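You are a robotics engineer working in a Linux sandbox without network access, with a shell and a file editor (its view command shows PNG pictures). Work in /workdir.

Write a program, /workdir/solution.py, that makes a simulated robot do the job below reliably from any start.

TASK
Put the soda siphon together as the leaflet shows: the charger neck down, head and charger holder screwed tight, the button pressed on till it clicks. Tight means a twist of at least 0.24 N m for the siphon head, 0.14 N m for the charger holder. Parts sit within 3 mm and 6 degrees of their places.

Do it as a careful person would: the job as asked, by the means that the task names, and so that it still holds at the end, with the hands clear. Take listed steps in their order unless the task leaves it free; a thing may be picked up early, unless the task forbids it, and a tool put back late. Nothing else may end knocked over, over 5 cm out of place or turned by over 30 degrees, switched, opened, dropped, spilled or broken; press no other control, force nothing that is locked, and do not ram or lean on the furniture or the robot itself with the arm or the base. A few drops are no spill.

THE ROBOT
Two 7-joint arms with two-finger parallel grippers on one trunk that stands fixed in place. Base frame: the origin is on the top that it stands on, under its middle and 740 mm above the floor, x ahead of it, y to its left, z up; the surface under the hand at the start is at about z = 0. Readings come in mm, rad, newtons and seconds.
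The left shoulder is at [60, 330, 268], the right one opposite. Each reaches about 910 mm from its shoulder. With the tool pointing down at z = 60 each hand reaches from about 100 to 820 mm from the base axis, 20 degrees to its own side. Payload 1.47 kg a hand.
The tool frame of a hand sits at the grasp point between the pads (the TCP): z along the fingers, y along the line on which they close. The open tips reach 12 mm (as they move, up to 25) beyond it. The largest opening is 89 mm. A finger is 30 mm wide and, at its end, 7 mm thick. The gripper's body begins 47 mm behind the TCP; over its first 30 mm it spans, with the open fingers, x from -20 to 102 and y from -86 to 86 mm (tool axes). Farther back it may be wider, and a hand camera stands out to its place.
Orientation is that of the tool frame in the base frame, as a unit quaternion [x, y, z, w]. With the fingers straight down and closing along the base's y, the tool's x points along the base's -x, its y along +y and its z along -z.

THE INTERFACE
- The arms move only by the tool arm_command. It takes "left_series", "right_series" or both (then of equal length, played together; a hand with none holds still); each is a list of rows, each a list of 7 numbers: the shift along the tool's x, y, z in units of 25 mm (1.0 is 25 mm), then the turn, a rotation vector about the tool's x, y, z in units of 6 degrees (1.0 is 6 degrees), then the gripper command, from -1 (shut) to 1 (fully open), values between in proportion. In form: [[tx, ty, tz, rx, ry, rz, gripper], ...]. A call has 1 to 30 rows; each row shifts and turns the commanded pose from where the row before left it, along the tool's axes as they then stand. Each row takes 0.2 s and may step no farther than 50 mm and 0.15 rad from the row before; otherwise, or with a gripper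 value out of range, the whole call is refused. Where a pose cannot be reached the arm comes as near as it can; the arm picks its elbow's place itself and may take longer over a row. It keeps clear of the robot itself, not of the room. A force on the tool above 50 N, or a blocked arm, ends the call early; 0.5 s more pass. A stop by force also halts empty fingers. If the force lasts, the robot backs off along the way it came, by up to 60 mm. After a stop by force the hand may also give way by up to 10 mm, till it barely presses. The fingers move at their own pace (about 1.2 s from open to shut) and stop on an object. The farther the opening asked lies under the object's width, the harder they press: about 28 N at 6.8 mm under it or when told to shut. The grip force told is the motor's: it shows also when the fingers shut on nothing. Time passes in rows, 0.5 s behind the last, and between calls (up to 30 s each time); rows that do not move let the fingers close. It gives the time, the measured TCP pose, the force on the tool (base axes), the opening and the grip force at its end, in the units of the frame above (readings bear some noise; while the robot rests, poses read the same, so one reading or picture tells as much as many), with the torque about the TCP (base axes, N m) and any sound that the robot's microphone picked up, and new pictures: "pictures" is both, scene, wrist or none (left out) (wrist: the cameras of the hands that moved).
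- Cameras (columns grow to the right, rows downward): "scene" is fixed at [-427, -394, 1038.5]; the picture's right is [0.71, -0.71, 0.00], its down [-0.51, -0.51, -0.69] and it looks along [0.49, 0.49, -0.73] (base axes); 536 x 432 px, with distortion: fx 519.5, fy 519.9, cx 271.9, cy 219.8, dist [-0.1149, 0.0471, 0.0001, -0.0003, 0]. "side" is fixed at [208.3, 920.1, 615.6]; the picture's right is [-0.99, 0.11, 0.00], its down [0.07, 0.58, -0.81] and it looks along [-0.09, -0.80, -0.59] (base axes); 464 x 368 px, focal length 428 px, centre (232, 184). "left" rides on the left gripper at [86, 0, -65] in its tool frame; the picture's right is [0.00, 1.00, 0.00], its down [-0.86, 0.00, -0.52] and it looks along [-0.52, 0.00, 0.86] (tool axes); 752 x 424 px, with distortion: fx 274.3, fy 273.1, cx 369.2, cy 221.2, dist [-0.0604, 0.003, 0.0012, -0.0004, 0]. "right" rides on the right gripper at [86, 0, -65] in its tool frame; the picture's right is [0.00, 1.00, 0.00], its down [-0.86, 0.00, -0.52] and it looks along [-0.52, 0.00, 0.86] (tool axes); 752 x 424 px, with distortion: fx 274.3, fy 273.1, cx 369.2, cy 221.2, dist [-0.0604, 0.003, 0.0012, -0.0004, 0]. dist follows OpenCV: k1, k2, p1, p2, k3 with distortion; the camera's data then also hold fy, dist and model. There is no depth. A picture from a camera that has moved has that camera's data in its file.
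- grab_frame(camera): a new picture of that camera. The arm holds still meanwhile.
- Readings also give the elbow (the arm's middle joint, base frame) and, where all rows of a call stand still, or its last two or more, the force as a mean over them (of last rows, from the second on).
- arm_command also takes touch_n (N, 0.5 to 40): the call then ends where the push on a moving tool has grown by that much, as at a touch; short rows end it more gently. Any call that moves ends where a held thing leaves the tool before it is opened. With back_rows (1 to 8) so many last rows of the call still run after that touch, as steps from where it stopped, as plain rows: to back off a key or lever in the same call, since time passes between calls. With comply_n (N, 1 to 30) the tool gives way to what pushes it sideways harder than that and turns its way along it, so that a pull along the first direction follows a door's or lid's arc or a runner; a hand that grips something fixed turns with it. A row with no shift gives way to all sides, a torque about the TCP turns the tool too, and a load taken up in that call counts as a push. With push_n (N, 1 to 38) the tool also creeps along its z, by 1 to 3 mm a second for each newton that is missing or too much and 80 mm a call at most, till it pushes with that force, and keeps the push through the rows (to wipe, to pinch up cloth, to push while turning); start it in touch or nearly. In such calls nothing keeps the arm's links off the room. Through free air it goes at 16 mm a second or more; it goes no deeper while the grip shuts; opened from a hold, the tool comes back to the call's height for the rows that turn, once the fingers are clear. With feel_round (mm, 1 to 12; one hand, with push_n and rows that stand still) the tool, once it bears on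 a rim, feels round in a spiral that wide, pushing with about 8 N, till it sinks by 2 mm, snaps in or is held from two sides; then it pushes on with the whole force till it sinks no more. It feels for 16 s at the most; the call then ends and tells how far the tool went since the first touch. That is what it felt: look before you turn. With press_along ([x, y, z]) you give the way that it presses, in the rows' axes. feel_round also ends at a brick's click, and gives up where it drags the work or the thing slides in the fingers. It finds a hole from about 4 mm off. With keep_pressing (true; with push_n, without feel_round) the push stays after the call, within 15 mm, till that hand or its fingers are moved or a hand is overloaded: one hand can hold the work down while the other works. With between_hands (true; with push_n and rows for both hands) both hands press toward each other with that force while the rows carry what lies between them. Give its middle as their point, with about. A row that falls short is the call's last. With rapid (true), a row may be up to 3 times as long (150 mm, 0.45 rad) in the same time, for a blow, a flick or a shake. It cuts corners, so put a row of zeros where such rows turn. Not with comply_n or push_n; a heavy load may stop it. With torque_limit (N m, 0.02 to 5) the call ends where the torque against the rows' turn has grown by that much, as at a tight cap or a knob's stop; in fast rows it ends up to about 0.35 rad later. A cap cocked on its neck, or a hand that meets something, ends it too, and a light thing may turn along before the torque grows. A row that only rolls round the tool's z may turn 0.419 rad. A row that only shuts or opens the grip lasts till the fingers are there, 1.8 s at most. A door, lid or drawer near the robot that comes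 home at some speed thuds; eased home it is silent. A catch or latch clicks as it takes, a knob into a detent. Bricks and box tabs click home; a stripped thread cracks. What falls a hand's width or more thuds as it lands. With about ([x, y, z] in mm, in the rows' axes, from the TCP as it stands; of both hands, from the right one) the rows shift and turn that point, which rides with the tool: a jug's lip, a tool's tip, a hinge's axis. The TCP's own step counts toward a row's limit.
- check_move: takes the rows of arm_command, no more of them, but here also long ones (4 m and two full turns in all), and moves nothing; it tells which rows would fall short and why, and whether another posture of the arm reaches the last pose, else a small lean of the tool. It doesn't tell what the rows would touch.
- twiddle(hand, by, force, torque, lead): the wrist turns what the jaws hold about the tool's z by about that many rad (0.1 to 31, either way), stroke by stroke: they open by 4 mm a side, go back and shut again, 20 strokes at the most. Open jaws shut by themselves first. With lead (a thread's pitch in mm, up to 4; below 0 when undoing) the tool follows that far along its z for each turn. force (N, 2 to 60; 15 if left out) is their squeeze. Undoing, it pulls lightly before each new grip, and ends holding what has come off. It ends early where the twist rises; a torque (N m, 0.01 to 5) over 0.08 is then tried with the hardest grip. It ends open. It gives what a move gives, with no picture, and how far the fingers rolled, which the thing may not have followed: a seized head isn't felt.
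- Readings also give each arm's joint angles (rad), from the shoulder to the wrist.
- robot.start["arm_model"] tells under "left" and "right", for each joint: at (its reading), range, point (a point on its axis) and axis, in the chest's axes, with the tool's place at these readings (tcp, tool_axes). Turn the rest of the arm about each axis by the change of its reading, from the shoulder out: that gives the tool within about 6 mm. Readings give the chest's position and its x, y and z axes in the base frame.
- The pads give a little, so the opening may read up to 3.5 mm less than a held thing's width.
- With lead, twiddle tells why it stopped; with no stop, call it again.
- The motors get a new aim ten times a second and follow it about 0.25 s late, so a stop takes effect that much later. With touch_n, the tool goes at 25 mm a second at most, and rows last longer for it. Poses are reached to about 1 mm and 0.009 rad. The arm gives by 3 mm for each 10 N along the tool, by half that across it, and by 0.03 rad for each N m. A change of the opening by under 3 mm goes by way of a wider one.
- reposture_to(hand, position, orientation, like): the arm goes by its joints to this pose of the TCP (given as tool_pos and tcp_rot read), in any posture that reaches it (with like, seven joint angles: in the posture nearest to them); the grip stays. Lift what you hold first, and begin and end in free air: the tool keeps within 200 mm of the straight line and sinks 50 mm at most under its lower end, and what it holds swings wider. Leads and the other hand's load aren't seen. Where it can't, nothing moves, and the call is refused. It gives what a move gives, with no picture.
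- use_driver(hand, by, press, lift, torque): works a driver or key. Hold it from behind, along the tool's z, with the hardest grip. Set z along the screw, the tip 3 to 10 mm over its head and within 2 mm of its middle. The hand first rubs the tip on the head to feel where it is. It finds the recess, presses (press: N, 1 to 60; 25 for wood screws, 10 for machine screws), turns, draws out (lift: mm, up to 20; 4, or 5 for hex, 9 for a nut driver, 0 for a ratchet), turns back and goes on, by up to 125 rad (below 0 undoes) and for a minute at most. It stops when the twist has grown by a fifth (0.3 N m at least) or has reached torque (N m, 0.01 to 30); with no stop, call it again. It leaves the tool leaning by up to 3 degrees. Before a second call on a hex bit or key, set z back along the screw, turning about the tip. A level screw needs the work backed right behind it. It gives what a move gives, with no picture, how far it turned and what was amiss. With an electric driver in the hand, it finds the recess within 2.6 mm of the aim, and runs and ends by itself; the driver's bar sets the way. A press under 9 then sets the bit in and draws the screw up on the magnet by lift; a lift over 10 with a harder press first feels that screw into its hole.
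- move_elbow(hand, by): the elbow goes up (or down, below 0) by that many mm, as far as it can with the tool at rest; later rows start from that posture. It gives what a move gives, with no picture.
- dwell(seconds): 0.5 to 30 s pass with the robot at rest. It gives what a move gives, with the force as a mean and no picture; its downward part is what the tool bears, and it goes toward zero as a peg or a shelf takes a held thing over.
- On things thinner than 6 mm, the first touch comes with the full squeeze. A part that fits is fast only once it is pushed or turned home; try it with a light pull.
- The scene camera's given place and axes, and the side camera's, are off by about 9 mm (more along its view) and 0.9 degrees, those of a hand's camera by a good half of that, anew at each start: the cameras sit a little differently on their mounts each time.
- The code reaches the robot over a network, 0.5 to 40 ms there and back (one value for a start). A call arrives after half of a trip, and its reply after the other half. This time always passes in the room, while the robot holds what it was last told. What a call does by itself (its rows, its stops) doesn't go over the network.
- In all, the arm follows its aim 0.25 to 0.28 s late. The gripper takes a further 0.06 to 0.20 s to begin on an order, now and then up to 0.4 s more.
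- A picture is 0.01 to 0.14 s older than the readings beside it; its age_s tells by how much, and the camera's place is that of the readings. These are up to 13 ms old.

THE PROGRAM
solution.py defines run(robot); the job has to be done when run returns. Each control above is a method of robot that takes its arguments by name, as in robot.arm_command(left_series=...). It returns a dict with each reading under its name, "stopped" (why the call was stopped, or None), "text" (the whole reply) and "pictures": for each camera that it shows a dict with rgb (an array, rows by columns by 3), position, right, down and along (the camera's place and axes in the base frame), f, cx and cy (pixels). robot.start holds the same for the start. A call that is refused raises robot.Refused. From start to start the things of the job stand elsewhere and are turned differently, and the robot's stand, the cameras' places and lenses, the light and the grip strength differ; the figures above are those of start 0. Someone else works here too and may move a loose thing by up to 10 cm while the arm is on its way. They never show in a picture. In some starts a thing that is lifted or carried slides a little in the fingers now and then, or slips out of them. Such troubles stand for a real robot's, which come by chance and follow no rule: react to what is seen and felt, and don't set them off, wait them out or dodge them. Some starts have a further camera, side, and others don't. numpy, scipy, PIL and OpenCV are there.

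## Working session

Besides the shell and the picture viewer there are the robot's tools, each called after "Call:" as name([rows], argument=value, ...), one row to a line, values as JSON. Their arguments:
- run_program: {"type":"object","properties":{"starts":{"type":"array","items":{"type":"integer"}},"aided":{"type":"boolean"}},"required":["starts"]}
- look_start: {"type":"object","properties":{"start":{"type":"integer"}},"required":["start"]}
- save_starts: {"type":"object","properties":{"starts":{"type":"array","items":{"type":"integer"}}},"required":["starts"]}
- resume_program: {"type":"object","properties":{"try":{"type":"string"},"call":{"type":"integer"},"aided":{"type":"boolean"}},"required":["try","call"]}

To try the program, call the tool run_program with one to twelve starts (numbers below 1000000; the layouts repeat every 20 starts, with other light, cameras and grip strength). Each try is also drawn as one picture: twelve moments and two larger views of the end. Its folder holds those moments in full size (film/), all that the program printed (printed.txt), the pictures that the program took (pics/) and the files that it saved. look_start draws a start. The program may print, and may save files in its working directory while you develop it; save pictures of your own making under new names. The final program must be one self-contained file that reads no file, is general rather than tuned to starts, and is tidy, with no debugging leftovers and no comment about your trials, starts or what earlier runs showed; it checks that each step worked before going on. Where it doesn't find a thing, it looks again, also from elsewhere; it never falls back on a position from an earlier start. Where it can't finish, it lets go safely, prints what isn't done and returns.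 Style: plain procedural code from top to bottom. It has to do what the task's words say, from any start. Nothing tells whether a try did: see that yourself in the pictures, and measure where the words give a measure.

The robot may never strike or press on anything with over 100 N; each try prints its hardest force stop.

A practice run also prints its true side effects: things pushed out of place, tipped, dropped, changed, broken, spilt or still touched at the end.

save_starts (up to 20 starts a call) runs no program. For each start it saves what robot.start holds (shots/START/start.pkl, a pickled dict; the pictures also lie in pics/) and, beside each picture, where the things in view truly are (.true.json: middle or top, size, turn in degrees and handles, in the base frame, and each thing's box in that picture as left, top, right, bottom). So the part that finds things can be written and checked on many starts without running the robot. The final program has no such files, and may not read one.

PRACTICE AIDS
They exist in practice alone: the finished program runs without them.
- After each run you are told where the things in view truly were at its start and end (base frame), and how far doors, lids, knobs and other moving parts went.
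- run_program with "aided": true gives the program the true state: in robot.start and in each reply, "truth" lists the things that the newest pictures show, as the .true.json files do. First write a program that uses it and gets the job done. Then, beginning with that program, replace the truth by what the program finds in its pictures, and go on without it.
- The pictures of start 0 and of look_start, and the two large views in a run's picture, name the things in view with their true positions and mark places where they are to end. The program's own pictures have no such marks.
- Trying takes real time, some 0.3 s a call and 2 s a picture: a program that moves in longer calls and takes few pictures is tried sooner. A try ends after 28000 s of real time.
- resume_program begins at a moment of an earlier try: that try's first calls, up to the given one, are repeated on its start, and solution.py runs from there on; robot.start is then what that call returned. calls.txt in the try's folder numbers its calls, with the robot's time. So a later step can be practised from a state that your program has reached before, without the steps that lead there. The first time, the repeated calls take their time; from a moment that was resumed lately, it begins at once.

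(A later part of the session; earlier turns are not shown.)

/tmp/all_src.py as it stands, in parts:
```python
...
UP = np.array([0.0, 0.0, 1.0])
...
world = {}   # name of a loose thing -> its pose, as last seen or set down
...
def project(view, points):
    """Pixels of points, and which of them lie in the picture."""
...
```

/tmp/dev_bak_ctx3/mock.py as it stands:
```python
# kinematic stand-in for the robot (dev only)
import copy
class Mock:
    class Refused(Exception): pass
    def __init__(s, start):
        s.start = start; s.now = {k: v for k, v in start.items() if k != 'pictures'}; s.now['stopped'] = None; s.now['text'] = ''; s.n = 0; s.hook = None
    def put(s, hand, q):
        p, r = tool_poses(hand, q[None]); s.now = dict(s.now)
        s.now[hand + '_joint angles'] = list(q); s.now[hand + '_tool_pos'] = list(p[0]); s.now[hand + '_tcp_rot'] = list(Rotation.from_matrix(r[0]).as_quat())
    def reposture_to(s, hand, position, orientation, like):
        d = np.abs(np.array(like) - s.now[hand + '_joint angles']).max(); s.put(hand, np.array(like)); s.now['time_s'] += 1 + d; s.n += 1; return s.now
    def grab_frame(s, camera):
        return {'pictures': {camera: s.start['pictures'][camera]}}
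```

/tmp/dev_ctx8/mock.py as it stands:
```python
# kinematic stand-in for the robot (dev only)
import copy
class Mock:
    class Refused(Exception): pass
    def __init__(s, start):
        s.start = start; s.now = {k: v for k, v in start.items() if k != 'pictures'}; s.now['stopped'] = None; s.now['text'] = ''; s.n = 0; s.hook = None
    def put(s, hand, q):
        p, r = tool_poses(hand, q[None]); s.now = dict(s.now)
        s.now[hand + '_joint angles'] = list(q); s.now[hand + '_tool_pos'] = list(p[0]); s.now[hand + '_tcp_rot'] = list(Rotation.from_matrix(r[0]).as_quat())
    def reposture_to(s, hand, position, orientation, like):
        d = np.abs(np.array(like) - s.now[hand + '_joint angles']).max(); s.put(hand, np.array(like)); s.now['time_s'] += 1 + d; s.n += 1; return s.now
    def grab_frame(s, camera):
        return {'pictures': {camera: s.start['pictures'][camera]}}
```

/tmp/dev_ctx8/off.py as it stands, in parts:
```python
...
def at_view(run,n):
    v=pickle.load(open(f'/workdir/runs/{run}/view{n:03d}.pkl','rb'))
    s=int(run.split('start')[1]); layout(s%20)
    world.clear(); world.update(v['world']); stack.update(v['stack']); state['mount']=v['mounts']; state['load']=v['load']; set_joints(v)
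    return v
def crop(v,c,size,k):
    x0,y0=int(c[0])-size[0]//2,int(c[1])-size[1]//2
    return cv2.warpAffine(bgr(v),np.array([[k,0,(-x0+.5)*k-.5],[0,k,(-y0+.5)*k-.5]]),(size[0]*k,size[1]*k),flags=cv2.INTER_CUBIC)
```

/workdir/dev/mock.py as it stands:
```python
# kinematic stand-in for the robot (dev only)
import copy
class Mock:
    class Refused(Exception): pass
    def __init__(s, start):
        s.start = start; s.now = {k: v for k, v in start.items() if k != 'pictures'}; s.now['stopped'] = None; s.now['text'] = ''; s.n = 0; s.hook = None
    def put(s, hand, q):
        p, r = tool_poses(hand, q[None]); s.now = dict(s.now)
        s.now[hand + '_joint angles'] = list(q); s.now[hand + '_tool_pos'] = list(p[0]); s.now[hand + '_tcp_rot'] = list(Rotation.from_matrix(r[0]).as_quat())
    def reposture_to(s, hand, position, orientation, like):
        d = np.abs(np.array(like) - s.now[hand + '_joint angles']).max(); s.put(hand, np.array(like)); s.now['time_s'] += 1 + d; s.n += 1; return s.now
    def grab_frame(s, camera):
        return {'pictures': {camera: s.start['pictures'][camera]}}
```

```bash
cd /workdir && awk '/lowered head/{f=1} /head is screwed/{f=0} f' runs/035_start26/printed.txt | grep -v '^$' | grep -v -E "  call |shut on" | cut -c1-150 | head -150; cat > /tmp/t64.py <<'E'
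import sys,glob,pickle
import numpy as np
run=sys.argv[1]; last=None
for f in sorted(glob.glob(f'/workdir/runs/{run}/view*.pkl')):
    v=pickle.load(open(f,'rb'))
    T={t['name']:t for t in v['raw truth'] or []}
    if 'head' in v['stack'] and 'button' not in v['stack'] and 'siphon head' in T and 'siphon bottle' in T:
        b=T['siphon bottle']; h=T['siphon head']
        s='head z %s tilt %s rel yaw %.0f bottle %s yaw %s'%(h['foot_top_z'],h['tilt'],(h['yaw']-b['yaw'])%360,b['centre'],b['yaw'])
        if s!=last: print(f[-7:-4],'t=%.0f'%v['t'],s)
        last=s
E
python /tmp/t64.py 035_start26
```

```text
[442]   lowered head short 0.4 aside [-0.72  1.4 ] [-0.5  0.9 -0.9] 
[446] plan_looking left rating 35 [ 1.85 -1.25  0.06  2.67  0.06  1.72  1.88] tool z [ 0.  0. -1.]
[450]   look bottle [ 22.82 200.05   0.  ] 0.71 off truth [-0.18  0.05  0.  ] true tilt 0 head off truth [-0.68  0.05  0.2 ] yaw -0 true tilt 0
[454]   seated head [ 23.01 200.02 137.98] 0.70 off truth [-0.49  0.02  0.98] yaw -0 true tilt 0 
The head is in place.
[454] plan_screwing head left rating 10 [ 1.69 -1.33  0.07  2.76  0.07  1.7   0.68] tool z [ 0.  0. -1.]
[469]   above bottle [ 23.22 200.1    0.  ] 0.65 off truth [0.22 0.1  0.  ] true tilt 0 head off truth [-0.28  0.1   0.2 ] yaw -1 true tilt 0
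[469]   seated head [ 23.11 199.91 137.9 ] 0.67 off truth [-0.39 -0.09  0.9 ] yaw -1 true tilt 0 
[486]   turned 1.52 of 1.80 z 213.4 [-0.2  1.3  0. ] T 0.0
[496]   turned 0.19 of 1.80 z 212.8 [0.5 2.4 0.3] T -0.01
[508]   above bottle [ 22.08 198.01   0.  ] 0.66 off truth [0.08 0.01 0.  ] true tilt 0 head off truth [-0.11 -0.2   0.46] yaw -0 true tilt 0
[508]   seated head [ 22.02 197.87 137.09] 0.68 off truth [-0.17 -0.33  1.09] yaw -0 true tilt 0 
The head binds; turning it back.
[527]   turned 4.50 of -1.80 z 211.4 [ 1.1  0.9 17. ] T -0.16
[537]   turned 4.50 of -1.80 z 208.4 [ 1.1  1.2 17.6] T -0.1
[548]   turned 4.49 of -1.80 z 208.4 [ 2.5  1.2 19.9] T -0.19
[556]   turned 0.96 of 1.80 z 214.3 [ 0.2  0.2 -0.1] T -0.02
[567]   turned 1.80 of 1.80 z 211.9 [ 1.6 -1.2  9.7] T 0.09
[576]   turned 0.72 of 1.80 z 212.0 [-0.2  0.3  0.3] T 0.0
[584]   turned 0.49 of 1.80 z 211.2 [0.2 0.2 0.2] T -0.04
[597]   above bottle [ 20.73 190.74   0.  ] 0.55 off truth [-0.27  0.74  0.  ] true tilt 0 head off truth [-0.76  0.78 -1.61] yaw -1 true tilt 0
[597]   seated head [ 20.55 190.28 137.96] 0.65 off truth [-0.93  0.32  0.96] yaw -1 true tilt 0 
The head binds; turning it back.
[615]   turned 4.50 of -1.80 z 208.5 [ 1.3  0.3 17.4] T -0.15
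[626]   turned 4.50 of -1.80 z 208.8 [ 0.2  2.  17.2] T -0.11
[638]   turned 4.49 of -1.80 z 208.8 [-0.7  1.1 18.1] T -0.02
[644]   turned 0.47 of 1.80 z 213.9 [ 0.3  0.  -0.1] T 0.0
[654]   turned 1.79 of 1.80 z 212.4 [-0.6 -1.7  7.8] T 0.14
[663]   turned 0.10 of 1.80 z 212.4 [ 0.2 -0.4  0.6] T 0.0
[671]   turned 0.67 of 1.80 z 212.6 [ 0.2 -0.3  0. ] T -0.01
[684]   above bottle [ 17.95 183.16   0.  ] 0.57 off truth [-0.05  0.16  0.  ] true tilt 0 head off truth [-0.3  -0.16 -1.1 ] yaw 0 true tilt 0
[684]   seated head [ 17.85 182.99 138.3 ] 0.68 off truth [-0.41 -0.32  1.3 ] yaw 0 true tilt 0 
The head binds; turning it back.
[701]   turned 4.50 of -1.80 z 209.2 [ 1.9 -0.4 15.8] T -0.09
[712]   turned 4.49 of -1.80 z 208.3 [ 3.   0.8 18.1] T -0.11
[722]   turned 4.49 of -1.80 z 208.2 [-1.3  0.6 17.9] T -0.19
[733]   turned 1.80 of 1.80 z 213.3 [-0.8 -0.1 11. ] T 0.15
[743]   turned 1.21 of 1.80 z 210.9 [ 0.   0.6 -0.1] T 0.01
[752]   turned 0.53 of 1.80 z 211.5 [-0.2 -0.5  1.4] T -0.02
[765]   above bottle [ 15.58 176.91   0.  ] 0.56 off truth [-0.42  0.91  0.  ] true tilt 0 head off truth [-0.37  0.25 -1.32] yaw 2 true tilt 0
[765]   seated head [ 15.46 176.44 138.03] 0.66 off truth [-0.49 -0.23  1.03] yaw 2 true tilt 0 
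The head binds; turning it back.
[784]   turned 4.49 of -1.80 z 208.1 [ 1.8  0.8 17.2] T -0.03
[794]   turned 4.50 of -1.80 z 208.3 [ 0.4  0.6 18.3] T -0.19
[805]   turned 4.50 of -1.80 z 208.3 [ 1.4  0.5 18.1] T -0.15
Trouble: the head does not screw down.
[807] ^
[809] plan_screwing head left rating 22 [ 1.19 -1.31  0.35  2.72  0.34  1.71  0.63] tool z [ 0.  0. -1.]
[820]   above bottle [ 14.74 174.02   0.  ] 0.66 off truth [-0.26  0.02  0.  ] true tilt 0 head off truth [ 0.07 -0.03  0.2 ] yaw -0 true tilt 0
[820]   seated head [ 14.74 173.91 138.11] 0.70 off truth [ 0.07 -0.14  1.11] yaw -0 true tilt 0 
[836]   turned 1.09 of 3.60 z 212.3 [-0.7 -0.9 -0.2] T 0.01
[849]   turned 3.59 of 3.60 z 208.2 [ 2.7  0.6 11.1] T 0.1
[862]   turned 3.60 of 3.60 z 210.5 [-2.3 -0.3  9.8] T 0.02
[875]   turned 3.59 of 3.60 z 208.2 [ 1.8 -0.9  9.2] T 0.02
[887]   turned 3.60 of 3.60 z 207.2 [-3.1 -0.9 10.8] T 0.06
[900]   turned 3.59 of 3.60 z 205.9 [0.1 0.6 9.6] T -0.01
[912]   turned 3.59 of 3.60 z 205.7 [-1.8 -0.1 10.6] T 0.02
[924]   turned 3.60 of 3.60 z 203.8 [ 0.9 -1.2  9.8] T 0.02
[938]   turned 3.60 of 3.60 z 203.8 [-1.8  1.5 11.3] T 0.01
[952]   above bottle [  2.87 176.65   0.  ] 0.61 off truth [-0.13  0.65  0.  ] true tilt 0 head off truth [ 0.04  0.9  -1.  ] yaw 1 true tilt 0
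[952]   seated head [  2.95 176.25 129.57] 0.68 off truth [0.11 0.5  0.57] yaw 1 true tilt 0 
[967]   turned 3.35 of 3.35 z 205.7 [-0.3 -0.2  0.2] T -0.01
[982]   above bottle [  1.37 178.17   0.  ] 0.63 off truth [-0.63  0.17  0.  ] true tilt 0 head off truth [-1.   -0.14 -1.  ] yaw -0 true tilt 0
[982]   seated head [  1.45 177.95 129.33] 0.68 off truth [-0.92 -0.35  0.33] yaw -0 true tilt 0 
[990] plan_hold right right rating 21 [ 1.19  0.67 -0.14  1.68  1.01  1.66  0.66] tool z [-0.92  0.   -0.39]
[1004]   above bottle [  1.1  177.87   0.  ] 0.59 off truth [-0.9  -0.13  0.  ] true tilt 0 head off truth [-1.28 -0.43  0.33] yaw -0 true tilt 0
[1004]   seated head [  1.07 177.87 129.32] 0.66 off truth [-1.3  -0.43  0.32] yaw -0 true tilt 0 
[1015]   turned 0.04 of 0.05 z 200.0 [ 4.3  7.9 26.2] T 0.06
[1017]   turned 0.05 of 0.05 z 199.9 [ 4.1  7.  25. ] T 0.06
[1018]   turned 0.05 of 0.05 z 199.8 [ 4.8  6.7 25. ] T 0.07
[1020]   turned 0.05 of 0.05 z 199.8 [ 4.9  6.8 25.3] T 0.04
[1022]   turned 0.05 of 0.05 z 199.8 [ 4.1  7.8 25.3] T 0.06
[1023]   turned 0.04 of 0.05 z 199.8 [ 5.4  6.6 25.6] T 0.07
[1025]   turned 0.05 of 0.05 z 199.7 [ 4.9  6.3 25. ] T 0.1
[1026]   turned 0.04 of 0.05 z 199.7 [ 4.7  7.2 26.3] T 0.05
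[1028]   turned 0.06 of 0.05 z 199.7 [ 4.6  7.6 24.4] T 0.05
[1029]   turned 0.05 of 0.05 z 199.6 [ 4.5  6.4 24.9] T 0.03
[1031]   turned 0.05 of 0.05 z 199.6 [ 5.1  5.4 24.4] T 0.04
[1032]   turned 0.05 of 0.05 z 199.6 [ 3.9  7.6 24.8] T 0.07
[1034]   turned 0.05 of 0.05 z 199.5 [ 4.5  5.8 23.3] T 0.03
[1036]   turned 0.05 of 0.05 z 199.5 [ 4.6  6.6 23.3] T 0.04
[1037]   turned 0.05 of 0.05 z 199.5 [ 5.   5.3 24. ] T 0.08
[1039]   turned 0.05 of 0.05 z 199.6 [ 4.   5.8 24.4] T 0.07
[1040]   turned 0.06 of 0.05 z 199.5 [ 5.   5.7 24.5] T 0.04
[1042]   turned 0.04 of 0.05 z 199.5 [ 5.5  6.6 26.1] T 0.07
[1044]   turned 0.06 of 0.05 z 199.5 [ 3.9  6.4 23.7] T 0.06
[1045]   turned 0.05 of 0.05 z 199.5 [ 4.1  5.5 25.4] T 0.05
[1047]   turned 0.05 of 0.05 z 199.5 [ 5.3  7.2 25.4] T 0.05
[1048]   turned 0.05 of 0.05 z 199.4 [ 4.9  6.5 24.9] T 0.07
[1050]   turned 0.05 of 0.05 z 199.4 [ 5.5  5.4 24.8] T 0.16
[1051]   turned 0.05 of 0.05 z 199.3 [ 5.6  9.1 26.2] T 0.18
[1069]   above bottle [  1.44 177.6    0.  ] 0.66 off truth [-0.56 -0.4   0.  ] true tilt 0 head off truth [ 0.16 -0.49  1.32] yaw -0 true tilt 0
[1069]   seated head [  1.35 177.64 129.15] 0.68 off truth [ 0.07 -0.45  1.15] yaw -0 true tilt 0 
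Trouble: the head did not come tight.
[1081] ^
[1081] plan_screwing head left rating 12 [ 1.87 -1.2   0.04  2.76  0.04  1.58  2.58] tool z [ 0.  0. -1.]
[1097]   above bottle [  1.42 177.52   0.  ] 0.65 off truth [-0.58 -0.48  0.  ] true tilt 0 head off truth [ 0.14 -0.57  1.15] yaw 0 true tilt 0
[1097]   seated head [  1.4  177.55 129.17] 0.68 off truth [ 0.12 -0.54  1.17] yaw 0 true tilt 0 
[1116]   turned 0.56 of 1.80 z 204.8 [0.9 1.1 0.9] T 0.01
[1128]   above bottle [  0.93 176.54   0.  ] 0.66 off truth [-0.07 -0.46  0.  ] true tilt 0 head off truth [0.   0.21 0.93] yaw 1 true tilt 0
[1128]   seated head [  0.99 176.52 129.15] 0.69 off truth [0.06 0.19 1.15] yaw 1 true tilt 0 
[1137] plan_hold right right rating 19 [0.4  0.88 0.88 1.74 0.45 1.29 0.99] tool z [-0.92  0.   -0.39]
[1150]   above bottle [  0.06 177.28   0.  ] 0.59 off truth [-0.94 -0.72  0.  ] true tilt 0 head off truth [-0.87 -1.05  0.  ] yaw 0 true tilt 0
[1150]   seated head [  0.27 177.52 128.54] 0.65 off truth [-0.66 -0.81  0.54] yaw 0 true tilt 0 
[1163]   turned 0.04 of 0.05 z 199.5 [ 1.9  5.3 24.7] T 0.23
[1165]   turned 0.05 of 0.05 z 199.4 [ 1.   5.8 24.4] T 0.3
[1166]   turned 0.05 of 0.05 z 199.4 [ 1.6  7.7 27.4] T 0.28
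[1168]   turned 0.05 of 0.05 z 199.3 [ 1.   5.6 24.5] T 0.33
[1170]   turned 0.05 of 0.05 z 199.3 [ 0.7  5.5 22.8] T 0.41
[1171]   turned 0.00 of 0.00 z 199.3 [ 1.7  6.5 24.3] T 0.36
[1172]   turned 0.05 of 0.05 z 199.2 [ 0.6  6.8 24.4] T 0.39
[1189]   above bottle [  0.86 177.94   0.  ] 0.65 off truth [-0.14 -0.06  0.  ] true tilt 0 head off truth [-0.33  0.06  0.54] yaw 0 true tilt 0
[1189]   seated head [  0.88 177.9  128.66] 0.69 off truth [-0.31  0.02  0.66] yaw 0 true tilt 0 
040 t=450 head z [137.0, 207.0] tilt 0 rel yaw 359 bottle [23.0, 200.0, 70.0] yaw -179.0
044 t=505 head z [136.0, 206.0] tilt 0 rel yaw 275 bottle [22.0, 198.0, 70.0] yaw -172.0
046 t=594 head z [137.0, 207.0] tilt 0 rel yaw 1 bottle [21.0, 190.0, 70.0] yaw -179.0
048 t=681 head z [137.0, 207.0] tilt 0 rel yaw 9 bottle [18.0, 183.0, 70.0] yaw -76.0
050 t=762 head z [137.0, 207.0] tilt 0 rel yaw 7 bottle [16.0, 176.0, 70.0] yaw 22.0
052 t=817 head z [137.0, 207.0] tilt 0 rel yaw 9 bottle [15.0, 174.0, 70.0] yaw -70.0
054 t=948 head z [129.0, 199.0] tilt 0 rel yaw 92 bottle [3.0, 176.0, 70.0] yaw -38.0
056 t=979 head z [129.0, 199.0] tilt 0 rel yaw 83 bottle [2.0, 178.0, 70.0] yaw 136.0
059 t=1066 head z [128.0, 198.0] tilt 0 rel yaw 16 bottle [2.0, 178.0, 70.0] yaw 136.0
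063 t=1125 head z [128.0, 198.0] tilt 0 rel yaw 16 bottle [1.0, 177.0, 70.0] yaw 112.0
065 t=1150 head z [128.0, 198.0] tilt 0 rel yaw 16 bottle [1.0, 178.0, 70.0] yaw 112.0
066 t=1186 head z [128.0, 198.0] tilt 0 rel yaw 2 bottle [1.0, 178.0, 70.0] yaw 112.0
```

```bash
cd /workdir && cat > /tmp/t65.py <<'E'
import sys,glob,pickle,math
import numpy as np
for run in sorted(glob.glob('/workdir/runs/02[5-7]_*')+glob.glob('/workdir/runs/03[015]_*')):
    rows=[]
    for f in sorted(glob.glob(f'{run}/view*.pkl')):
        v=pickle.load(open(f,'rb'))
        if 'stack' not in v or not v.get('raw truth'): continue
        T={t['name']:t for t in v['raw truth'] or []}
        if 'button' in v['stack']: break
        if 'gasket' in v['stack'] and 'siphon bottle' in T:
            b=T['siphon bottle']
            ph='pre' if 'head' not in v['stack'] else 'z%d'%T['siphon head']['foot_top_z'][0] if 'siphon head' in T else None
            if ph is None: continue
            s=ph
            for n in ('level tube','riser tube','gasket ring'):
                if n in T: d=np.array(T[n]['centre'][:2])-b['centre'][:2]; s+=' %s(%d,%d,z%d,t%d)'%(n[0],*d,T[n]['foot_top_z'][0],T[n]['tilt'])
            rows.append((ph,s))
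    out=[]
    for ph in ('pre','z137','z136','z128'):
        r=[s for p,s in rows if p==ph]
        if r: out.append(max(r[::-1] if ph=='pre' else r,key=lambda s:s.count('(')))
    t=open(run+'/printed.txt').read()
    if out: print(run[-11:], 'BOUND' if 'head binds' in t or 'head does not screw' in t else '', ' | '.join(out[:3]))
E
python /tmp/t65.py; sed -n 1,75p dev/p4_shapes.py
```

```text
025_start20  pre l(-1,0,z108,t0) r(1,-1,z29,t0) g(1,0,z152,t0) | z137 l(-1,1,z108,t0) r(1,0,z29,t0) g(1,1,z152,t0) | z128 l(1,1,z108,t0) r(0,-1,z29,t0) g(1,-1,z152,t0)
025_start22  pre l(-1,0,z108,t0) r(1,2,z29,t0) g(1,2,z152,t0)
025_start24  pre l(-1,0,z108,t0) r(-1,0,z29,t0) g(-1,0,z152,t0) | z137 l(0,0,z108,t0) r(1,-1,z29,t0) g(1,-2,z152,t0) | z128 l(-1,0,z108,t0) r(-1,0,z29,t0) g(-2,0,z152,t0)
025_start25  pre l(0,-1,z108,t0) r(-1,-1,z29,t0) g(0,-1,z152,t0) | z137 l(0,-1,z108,t0) r(0,-1,z29,t0) g(0,0,z152,t0) | z128 l(0,0,z108,t0) r(0,0,z29,t0) g(0,-1,z152,t0)
025_start26  pre l(0,0,z108,t0) r(0,0,z29,t0) g(1,0,z152,t0) | z137 l(0,0,z108,t0) r(0,1,z29,t0) g(1,0,z152,t0) | z128 l(1,1,z108,t0) r(1,0,z29,t0) g(1,0,z152,t0)
025_start28  pre l(0,0,z108,t0) r(-1,0,z29,t0) g(-1,-1,z152,t0) | z137 l(0,0,z108,t0) r(-1,0,z29,t0) g(-1,0,z152,t0) | z128 l(0,0,z108,t0) r(1,-1,z29,t0) g(1,0,z152,t0)
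025_start30  pre l(0,0,z108,t0) r(-1,1,z29,t0) g(-1,1,z152,t0) | z137 l(0,0,z108,t0) r(0,0,z29,t0) g(0,0,z152,t0) | z128 l(0,0,z108,t0) r(1,0,z29,t0) g(0,0,z152,t0)
025_start32  pre l(0,0,z108,t0) r(0,0,z29,t0) g(0,1,z152,t0) | z137 l(-1,0,z108,t0) r(-2,0,z29,t0) g(-2,0,z152,t0) | z128 l(0,1,z108,t0) r(1,1,z29,t0) g(1,1,z152,t0)
026_start22  pre l(0,1,z108,t0) r(0,1,z29,t0) g(0,2,z152,t0) | z137 l(0,0,z108,t0) r(0,1,z29,t0) g(0,1,z152,t0) | z128 l(0,-1,z108,t0) r(0,-1,z29,t0) g(0,-1,z152,t0)
026_start23  pre l(0,0,z108,t0) r(0,1,z29,t0) g(1,1,z152,t0) | z137 l(1,0,z108,t0) r(1,1,z29,t0) g(1,1,z152,t0) | z128 l(0,-1,z108,t0) r(0,-1,z29,t0) g(-1,-2,z152,t0)
026_start29  pre l(0,0,z108,t0) r(2,-1,z29,t0) g(2,-1,z152,t0) | z137 l(0,0,z108,t0) r(1,-1,z29,t0) g(1,-1,z152,t0) | z128 l(0,0,z108,t0) r(0,1,z29,t0) g(0,0,z152,t0)
026_start31  pre l(0,0,z108,t0) r(0,-1,z29,t0) g(0,-2,z152,t0)
026_start33  pre l(0,-1,z108,t0) r(0,0,z29,t0) g(0,-1,z152,t0) | z137 l(-1,0,z108,t0) r(-1,0,z29,t0) g(-1,-1,z152,t0) | z128 l(1,-1,z108,t0) r(0,-1,z29,t0) g(1,0,z152,t0)
026_start35  pre l(0,0,z108,t0) r(0,-1,z29,t0) g(0,-1,z152,t0) | z137 l(-1,0,z108,t0) r(-1,-1,z29,t0) g(-1,-1,z152,t0) | z128 l(0,1,z108,t0) r(0,1,z29,t0) g(-1,1,z152,t0)
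026_start37  pre l(0,0,z108,t0) r(0,0,z29,t0) g(-1,0,z152,t0) | z137 l(0,0,z108,t0) r(1,0,z29,t0) g(0,0,z152,t0) | z128 l(-1,0,z108,t0) r(-1,0,z29,t0)
026_start39  pre l(1,0,z108,t0) r(1,1,z29,t0) g(1,0,z152,t0)
027_start21  pre l(-1,0,z108,t0) r(-2,0,z29,t0) g(-3,0,z152,t0) | z137 l(0,0,z108,t0) r(0,1,z29,t0) g(0,0,z152,t0) | z128 l(0,-1,z108,t0) r(0,-1,z29,t0) g(0,-1,z152,t0)
027_start27  pre l(-1,0,z108,t0) r(-1,0,z29,t0) g(-1,1,z152,t0) | z137 l(-1,0,z108,t0) r(-1,1,z29,t0) g(-1,1,z152,t0) | z128 l(0,0,z108,t0) r(1,0,z29,t0) g(1,0,z152,t0)
027_start31  pre l(0,-1,z108,t0) r(0,-2,z29,t0) g(0,-1,z152,t0) | z137 l(0,-1,z108,t0) r(0,-2,z29,t0) g(0,-2,z152,t0) | z128 l(-1,0,z108,t0) r(-1,0,z29,t0) g(-1,0,z152,t0)
027_start34  pre l(0,0,z108,t0) r(0,0,z29,t0) g(0,0,z152,t0) | z137 l(0,0,z108,t0) r(0,-1,z29,t0) g(0,-1,z152,t0) | z128 l(0,1,z108,t0) r(-1,1,z29,t0) g(-1,1,z152,t0)
027_start35  pre l(0,0,z108,t0) r(0,-2,z29,t0) g(1,-2,z152,t0) | z137 l(1,0,z108,t0) r(0,-1,z29,t0) g(0,-1,z152,t0) | z128 l(-1,0,z108,t0) r(-1,1,z29,t0) g(-1,1,z152,t0)
027_start36  pre l(0,1,z108,t0) r(-1,-1,z29,t0) g(0,-1,z152,t0) | z137 l(0,1,z108,t0) r(0,-1,z29,t0) g(0,-1,z152,t0) | z128 l(1,-1,z108,t0) r(0,0,z29,t0) g(0,0,z152,t0)
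027_start37  pre l(-1,0,z108,t0) r(-1,-1,z29,t0) g(-1,0,z152,t0) | z137 l(-1,0,z108,t0) r(-1,0,z29,t0) g(-1,1,z152,t0) | z128 l(0,0,z108,t0) r(0,0,z29,t0)
027_start39  pre l(-1,0,z108,t0) r(1,0,z29,t0) g(1,1,z152,t0) | z137 l(0,1,z108,t0) r(1,1,z29,t0) g(1,1,z152,t0) | z128 l(1,0,z108,t0) r(0,-1,z29,t0) g(0,-1,z152,t0)
030_start20  pre l(0,-1,z108,t0) r(-1,-1,z29,t0) g(-1,-1,z152,t180) | z137 l(0,0,z108,t0) r(-1,-1,z29,t0) g(-1,-1,z152,t180) | z128 l(-1,0,z108,t0) r(0,1,z29,t0) g(-1,0,z152,t180)
030_start25  pre l(0,-1,z108,t0) r(0,-2,z29,t0) g(0,-1,z152,t180) | z137 l(0,-1,z108,t0) r(0,-1,z29,t0) g(0,-1,z152,t180) | z128 l(-1,0,z108,t0) r(-1,0,z29,t0) g(-1,0,z152,t180)
030_start28  pre l(1,0,z108,t0) r(0,1,z29,t0) g(-1,0,z152,t0) | z137 l(0,1,z108,t0) r(-1,2,z29,t0) g(-2,1,z152,t0) | z128 l(1,0,z108,t0) r(1,0,z29,t0) g(1,0,z152,t0)
030_start30 BOUND pre l(0,1,z108,t0) r(0,0,z29,t0) g(0,0,z152,t180) | z137 l(0,-1,z108,t0) r(-1,-1,z29,t0) g(-1,-1,z152,t180) | z128 l(1,1,z108,t0) r(1,1,z29,t0) g(1,1,z152,t180)
030_start32  pre l(1,0,z108,t0) r(1,0,z29,t0) g(1,0,z152,t180) | z137 l(0,0,z108,t0) r(1,-1,z29,t0) g(0,-1,z152,t180) | z128 l(-1,0,z108,t0) r(-1,0,z29,t0) g(-1,0,z152,t180)
030_start37  pre l(-1,-1,z108,t0) r(-1,-1,z29,t0) g(-1,-1,z152,t180)
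030_start38 BOUND pre l(0,-1,z108,t0) r(-1,1,z29,t0) g(-1,1,z152,t180) | z137 l(-1,0,z108,t0) r(-1,-1,z29,t0) g(-1,-1,z152,t180)
031_start22  pre l(0,0,z108,t0) r(1,0,z29,t0) g(1,0,z152,t0) | z137 l(0,0,z108,t0) r(0,0,z29,t0) g(0,0,z152,t0) | z128 l(0,1,z108,t0) r(1,0,z29,t0) g(1,0,z152,t0)
031_start28  pre l(1,0,z108,t0) r(2,2,z29,t0) g(2,2,z152,t0) | z137 l(0,1,z108,t0) r(2,1,z29,t0) g(2,0,z152,t0) | z128 l(1,0,z108,t0) r(1,0,z29,t0) g(1,0,z152,t0)
031_start30  pre l(0,1,z108,t0) r(0,1,z29,t0) g(0,1,z152,t0) | z137 l(1,0,z108,t0) r(0,2,z29,t0) g(0,1,z152,t0) | z128 l(1,0,z108,t0) r(1,0,z29,t0) g(1,0,z152,t0)
031_start36  pre l(1,0,z108,t0) r(1,1,z29,t0) g(1,1,z152,t0) | z137 l(0,-1,z108,t0) r(2,-1,z29,t0) g(2,-1,z152,t0) | z128 l(0,0,z108,t0) r(0,0,z29,t0) g(0,0,z152,t0)
031_start37  pre l(0,0,z108,t0) r(-1,0,z29,t0) g(-1,0,z152,t0) | z137 l(0,0,z108,t0) r(0,0,z29,t0) g(-1,0,z152,t0) | z128 l(0,0,z108,t0) r(0,0,z29,t0)
031_start38  pre l(0,0,z108,t0) r(0,1,z29,t0) g(0,1,z152,t0) | z137 l(1,0,z108,t0) r(0,-1,z29,t0) g(0,-1,z152,t0) | z128 l(-1,0,z108,t0) r(-1,1,z29,t0) g(-1,1,z152,t0)
035_start20  pre l(-1,-1,z108,t0) r(0,-1,z29,t0) g(0,-1,z152,t0) | z137 l(-1,0,z108,t0) r(0,0,z29,t0) g(0,0,z152,t0) | z128 l(0,0,z108,t0) r(0,0,z29,t0) g(0,1,z152,t0)
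035_start22  pre l(0,0,z108,t0) r(0,1,z29,t0) g(1,1,z152,t0) | z137 l(0,-1,z108,t0) r(1,-1,z29,t0) g(2,-1,z152,t0) | z128 l(0,0,z108,t0) r(0,0,z29,t0) g(0,0,z152,t0)
035_start24  pre l(0,1,z108,t0) r(-1,2,z29,t0) g(-1,2,z152,t0) | z137 l(0,0,z108,t0) r(1,0,z29,t0) g(1,0,z152,t0) | z128 l(0,1,z108,t0) r(0,0,z29,t0) g(0,0,z152,t0)
035_start26 BOUND pre l(0,-1,z108,t0) r(1,-2,z29,t0) g(0,-2,z152,t0) | z137 l(1,0,z108,t0) r(1,-2,z29,t0) g(1,-2,z152,t0) | z136 l(1,-1,z108,t0) r(1,-2,z29,t0) g(1,-2,z152,t0)
035_start28  pre l(1,-1,z108,t0) r(1,1,z29,t0) g(1,2,z152,t0) | z137 l(-1,1,z108,t0) r(0,1,z29,t0) g(0,2,z152,t0) | z128 l(0,0,z108,t0) r(1,0,z29,t0) g(1,-1,z152,t0)
035_start30  pre l(-1,1,z108,t0) r(0,1,z29,t0) g(0,1,z152,t0) | z137 l(0,0,z108,t0) r(1,0,z29,t0) g(1,0,z152,t0) | z128 l(0,0,z108,t0) r(0,-1,z29,t0) g(0,-2,z152,t0)
035_start33  pre l(0,0,z108,t0) r(1,0,z29,t0) g(1,0,z152,t0) | z137 l(0,-1,z108,t0) r(1,-1,z29,t0) g(1,0,z152,t0) | z128 l(1,0,z108,t0) r(1,0,z29,t0) g(0,-1,z152,t0)
035_start38  pre l(-1,0,z108,t0) r(0,1,z29,t0) g(0,1,z152,t0) | z137 l(0,1,z108,t0) r(-1,2,z29,t0) g(-1,2,z152,t0) | z128 l(0,-1,z108,t0) r(0,-1,z29,t0) g(0,-1,z152,t0)


# ---------------------------------------------------------------- what the things look like

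PAINTS = {'table': (185, 175, 135), 'red': (200, 60, 45), 'dark red': (95, 28, 18), 'yellow': (225, 185, 45),
          'gold': (150, 105, 25), 'teal': (35, 110, 95), 'dark teal': (8, 35, 32), 'black': (40, 40, 42),
          'wood': (180, 120, 65), 'white': (225, 225, 222), 'cream': (190, 185, 165), 'grey': (175, 175, 175),
          'hole': (85, 82, 75), 'bore': (50, 32, 8), 'chrome': (140, 138, 125)}
PAINT_NAMES = list(PAINTS)


def turned(*outline, foot=(0, 0, 0), axis=UP):
    """A turned solid. Its outline lists radius, height and the paint up to the next corner."""
    corners = np.array([corner[:2] for corner in outline], float)
    for i in range(1, len(corners)):
        if abs(corners[i, 1] - corners[i - 1, 1]) < 0.02:
            corners[i, 1] += 0.03
    axes = Rotation.align_vectors([axis], [UP])[0].as_matrix()
    return {'pose': (np.array(foot, float), axes), 'corners': corners,
            'paints': np.array([PAINT_NAMES.index(corner[2]) for corner in outline[:-1]])}


def rod(start, end, radius, paint):
    way = np.subtract(end, start, dtype=float)
    length = np.linalg.norm(way)
    return turned((0, 0, paint), (radius, 0, paint), (radius, length, paint), (0, length), foot=start, axis=way / length)


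def block(middle, size, paint, axes=np.eye(3)):
    return {'pose': (np.array(middle, float), axes), 'half': np.array(size) / 2, 'paint': PAINT_NAMES.index(paint)}


SHAPES = {
    'bottle': [turned((0, 0, 'black'), (29, 0, 'black'), (29.8, 2, 'black'), (29.8, 11.5, 'teal'), (29.7, 102, 'teal'),
                      (29.4, 104.5, 'teal'), (28, 111, 'teal'), (25, 115, 'teal'), (20, 122, 'teal'), (17, 126, 'teal'),
                      (17.7, 136, 'teal'), (16.3, 140, 'teal'), (13.5, 140, 'dark teal'), (13.5, 20, 'dark teal'), (0, 20))],
    'level tube': [turned((6.2, 0, 'white'), (10.3, 0, 'cream'), (12, 2, 'cream'), (12, 32, 'cream'), (16.6, 32, 'cream'),
                          (16.6, 41, 'white'), (8.7, 41, 'hole'), (8.7, 6, 'hole'), (6.2, 5, 'hole'), (6.2, 0))],
    'riser tube': [turned((2.3, 0, 'grey'), (4.3, 0, 'grey'), (4.3, 120, 'grey'), (13, 120, 'grey'), (13, 123, 'white'),
                          (6, 123, 'white'), (6, 135, 'white'), (5.2, 136, 'white'), (2.3, 136, 'black'), (2.3, 0))],
    'gasket': [turned((6.5, 1.4, 'red'), (15.9, 0.8, 'red'), (15.9, 7.2, 'red'), (6.5, 6.6, 'dark red'), (6.5, 1.4))],
    'head': [turned((0, 22, 'black'), (18, 22, 'black'), (18, -0.5, 'black'), (25.3, -0.5, 'black'), (25.3, 38.5, 'black'),
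                    (23.8, 44.6, 'black'), (22.5, 46, 'black'), (13.2, 46, 'chrome'), (13.2, 63, 'chrome'), (12.2, 70, 'chrome'),
                    (10.5, 70, 'hole'), (10.5, 58, 'hole'), (4, 46, 'black'), (0, 46)),
             rod((41, 0, 26), (41, 0, 45.3), 10, 'black'), block((30, 0, 35), (20, 14.8, 14), 'black'),
             rod((41, 0, 45.3), (41, 0, 55), 3.5, 'chrome'),
             rod((49, 0, 33), (68, 0, 31), 3.6, 'chrome'), rod((67, 0, 32), (77.2, 0, 16), 3.6, 'chrome')],
    'button': [turned((0, 13, 'bore'), (3.7, 2.8, 'gold'), (5.5, 1, 'yellow'), (9.4, 1, 'yellow'), (9.4, 13.6, 'yellow'),
                      (8.8, 14.4, 'yellow'), (0, 14.4))],
    'charger': [turned((0, 0, 'gold'), (3.9, 0, 'gold'), (3.9, 6, 'gold'), (5.2, 9.5, 'gold'), (8.7, 15, 'gold'), (8.7, 55.5, 'gold'),
                       (7.6, 59.6, 'gold'), (4.4, 63.3, 'gold'), (0, 64.3))],
    'holder': [turned((0, 66, 'hole'), (13.5, 66, 'hole'), (13.5, 0, 'chrome'), (18, 0, 'chrome'), (18.2, 36.6, 'black'),
                      (18.2, 59.6, 'chrome'), (18, 65, 'chrome'), (16.1, 69.6, 'chrome'), (12.4, 72, 'chrome'), (0, 72))],
    'rack': [block((0, 0, 20), RACK_SIZE, 'wood'), rod((0, 0, 40), (0, 0, 75), 7.5, 'chrome')],
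    'leaflet': [block((0, -20.5, 134), (420, 299, 2), 'white', turn_by([LEAFLET_SLOPE, 0, 0]))],
}
HEIGHT = {name: max(foot[2] + height for foot, height, _ in bulk) for name, bulk in BULK.items()} | {'leaflet': LEAFLET_SIZE[2]}
SPAN = {name: height / 2 + 15 for name, height in HEIGHT.items()} | {'bottle': 190, 'head': 85, 'rack': 120, 'leaflet': 270}


def solids_of(name, pose):
    return [dict(solid, pose=compose(place, solid['pose'])) for piece, place in pieces_of(name, pose) for solid in SHAPES[piece]]


def points_on(solid):
    """Points all over a turned solid, about 1.2 mm apart."""
    corners = solid['corners']
    rings = np.vstack([np.linspace(a, b, 1 + int(np.linalg.norm(b - a) / 1.2), endpoint=False) for a, b in zip(corners, corners[1:])])
    points = [radius * heading(angle) + UP * height for radius, height in rings
              for angle in np.linspace(0, 2 * math.pi, 2 + int(5.2 * radius))[1:]]
    return solid['pose'][0] + points @ solid['pose'][1].T


def skin_of(name, pose):
    if name + ' skin' not in state:
```

```bash
cd /workdir && awk '/DROPPED head/{f=1} /head is in place/{f=0} f' runs/035_start26/printed.txt | cut -c1-200; awk '$2>440 && $2<472' runs/035_start26/calls.txt; awk '/^\[469/{f=1} /^\[600/{f=0} f' runs/035_start26/printed.txt | grep "  call" | cut -c1-160
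```

```text
[235] DROPPED head [ 210.87 -259.8     0.  ] h 62 [([65.0, -182.0, 18.0], 90)]
Trouble: test drop.
[235] ^
[278] found head [  22.37 -173.54   25.3 ] 0.56 off [-21.56  26.13  46.3 ]
[278] plan_fetching head right rating 21 [ 1.93 -0.6   0.04  2.9  -0.13  1.33 -0.25] tool z [ 0.31 -0.37 -0.88]
[315]   look head [  23.52 -174.53   25.3 ] 0.69 off truth [-20.41  25.15  46.3 ] yaw 0 true tilt 90 
[315]   rest head 121.31499559094522 121.31499559094522 1.5707963267948963 1.5707963267948963
[326]   shut on head 50.8 27.3 [-0.6  1.2  0.8]
[329] plan_laying right right rating 30 [ 0.5  -0.53 -0.09  2.86  0.29  1.16  0.61] tool z [-0.41  0.15 -0.9 ]
[378] found head [ 233.58 -202.72   25.3 ] 0.53 off [ 32.18 -13.57  46.3 ]
[378] plan_fetching head left rating 33 [ 1.43  0.25 -0.    2.12 -0.35  0.69  1.35] tool z [ 0.23 -0.08 -0.97]
[419]   look head [ 232.15 -202.15   25.3 ] 0.59 off truth [ 30.74 -12.99  46.3 ] yaw -0 true tilt 90 
[419]   rest head 85.9224152335236 85.9224152335236 1.5707963267948963 1.5707963267948963
[427]   shut on head 26.5 28.4 [-0.1  0.3 -0.6]
[430] plan_placing head left rating 32 [ 1.5   0.07 -0.05  2.2   0.19  2.18  0.14] tool z [-0.27  0.93 -0.24]
[434]   look bottle [ 22.84 198.2    0.  ] 0.45 off truth [-0.16 -1.8   0.  ] true tilt 0 
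[434]   load head slid [1.13 0.   0.21] swung 1.0 0.50 off truth [-0.4  -0.18  1.56] yaw 2 true tilt 1 | before off truth [-0.42 -0.11  2.71] yaw 0 true tilt 1
[442]   call left [ 27.6 181.3 208. ] F [-0.5  0.9 -0.9] Tz -0.01 w 26.5 28.0 stopped in row 10 (left hand): the force on the tool changed by as much as was asked; the  
[442]   lowered head short 0.4 aside [-0.72  1.4 ] [-0.5  0.9 -0.9] 
[446] plan_looking left rating 35 [ 1.85 -1.25  0.06  2.67  0.06  1.72  1.88] tool z [ 0.  0. -1.]
[450]   look bottle [ 22.82 200.05   0.  ] 0.71 off truth [-0.18  0.05  0.  ] true tilt 0 head off truth [-0.68  0.05  0.2 ] yaw -0 true tilt 0
[454]   seated head [ 23.01 200.02 137.98] 0.70 off truth [-0.49  0.02  0.98] yaw -0 true tilt 0 
219 441.7 s arm_command
220 442.9 s arm_command
221 444.4 s arm_command
222 445.6 s arm_command
223 446.9 s arm_command
224 448.7 s reposture_to
225 450.4 s reposture_to
226 450.4 s check_move
227 450.4 s grab_frame
228 454.1 s arm_command
229 454.1 s grab_frame
230 457.2 s arm_command
231 458.9 s reposture_to
232 460.3 s reposture_to
233 460.3 s check_move
234 461.1 s arm_command
235 462.2 s arm_command
236 465.4 s arm_command
237 465.4 s grab_frame
238 468.6 s arm_command
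239 468.6 s grab_frame
[486]   call left [ 22.8 198.  213.4] F [-0.2  1.3  0. ] Tz 0.0 w 25.9 28.2 stopped in row 8 (left hand): the torque grew by the amount asked; the commanded pos
[496]   call left [ 22.4 197.3 212.8] F [0.5 2.4 0.3] Tz -0.01 w 25.8 27.8 stopped in row 3 (left hand): the torque grew by the amount asked; the commanded pose
[556]   call left [ 20.  193.9 214.3] F [ 0.2  0.2 -0.1] Tz -0.02 w 25.8 27.4 stopped in row 5 (left hand): the torque grew by the amount asked; the commanded p
[576]   call left [ 20.9 191.6 212. ] F [-0.2  0.3  0.3] Tz 0.0 w 25.4 28.2 stopped in row 4 (left hand): the torque grew by the amount asked; the commanded pos
[584]   call left [ 21.1 190.9 211.2] F [0.2 0.2 0.2] Tz -0.04 w 25.6 28.0 stopped in row 3 (left hand): the torque grew by the amount asked; the commanded pose
[644]   call left [ 18.5 185.8 213.9] F [ 0.3  0.  -0.1] Tz 0.0 w 25.8 27.6 stopped in row 3 (left hand): the torque grew by the amount asked; the commanded pos
[663]   call left [ 18.7 183.5 212.4] F [ 0.2 -0.4  0.6] Tz 0.0 w 25.6 27.0 stopped in row 2 (left hand): the torque grew by the amount asked; the commanded pos
[671]   call left [ 17.8 182.2 212.6] F [ 0.2 -0.3  0. ] Tz -0.01 w 25.5 28.4 stopped in row 4 (left hand): the torque grew by the amount asked; the commanded p
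[743]   call left [ 16.3 177.7 210.9] F [ 0.   0.6 -0.1] Tz 0.01 w 25.6 28.1 stopped in row 6 (left hand): the torque grew by the amount asked; the commanded po
[752]   call left [ 15.7 176.5 211.5] F [-0.2 -0.5  1.4] Tz -0.02 w 25.7 27.8 stopped in row 3 (left hand): the torque grew by the amount asked; the commanded p
[836]   call left [ 14.7 172.5 212.3] F [-0.7 -0.9 -0.2] Tz 0.01 w 26.3 28.0 stopped in row 5 (left hand): the torque grew by the amount asked; the commanded po
[1116]   call left [  1.1 176.3 204.8] F [0.9 1.1 0.9] Tz 0.01 w 25.5 28.2 stopped in row 3 (left hand): the torque grew by the amount asked; the commanded pose
[1232]   call left [-15.6 215.8 202. ] F [-0.7 -0.8  0.5] Tz -0.02 w 19.0 27.8  ['heard: snap']
[1233]   call left [-15.6 215.8 201.9] F [0.4 1.  0.4] Tz 0.02 w 19.0 27.2 stopped in row 2 (left hand): the force on the tool changed by as much as was asked; 
[1268]   call left [ -0.3 176.6 229.5] F [0.3 0.4 1.1] Tz -0.01 w 17.7 27.2 stopped in row 9 (left hand): the force on the tool changed by as much as was asked;
[1386]   call right [  7.9 165.9 259.1] F [ 0.3 -0.7 -0.7] Tz 0.0 w 35.5 28.1 stopped in row 15 (right hand): the force on the tool changed by as much as was as
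[1396]   call right [  9.5 164.  248.4] F [ 0.6 -0.2  1.7] Tz -0.01 w 35.5 28.2 stopped in row 3 (right hand): the force on the tool changed by as much as was a
[1515]   call left [  2.7 176.6 242.4] F [ 1.2 -0.2  1.3] Tz 0.0 w 35.9 27.9 stopped in row 15 (left hand): the torque grew by the amount asked; the commanded p
```

```bash
cd /workdir && python - <<'E'
exec(open('/workdir/dev/off.py').read())
ims=[]
for n in (41,43,45,47):
    v=at_view('035_start26',n)
    c=project(v,world['bottle'][0]+UP*170)[0]
    ims.append(crop(v,c,(220,200),3))
cv2.imwrite('/workdir/v/a.png',np.vstack([np.hstack(ims[:2]),np.hstack(ims[2:])]))
E
```

```text
(no output)
```

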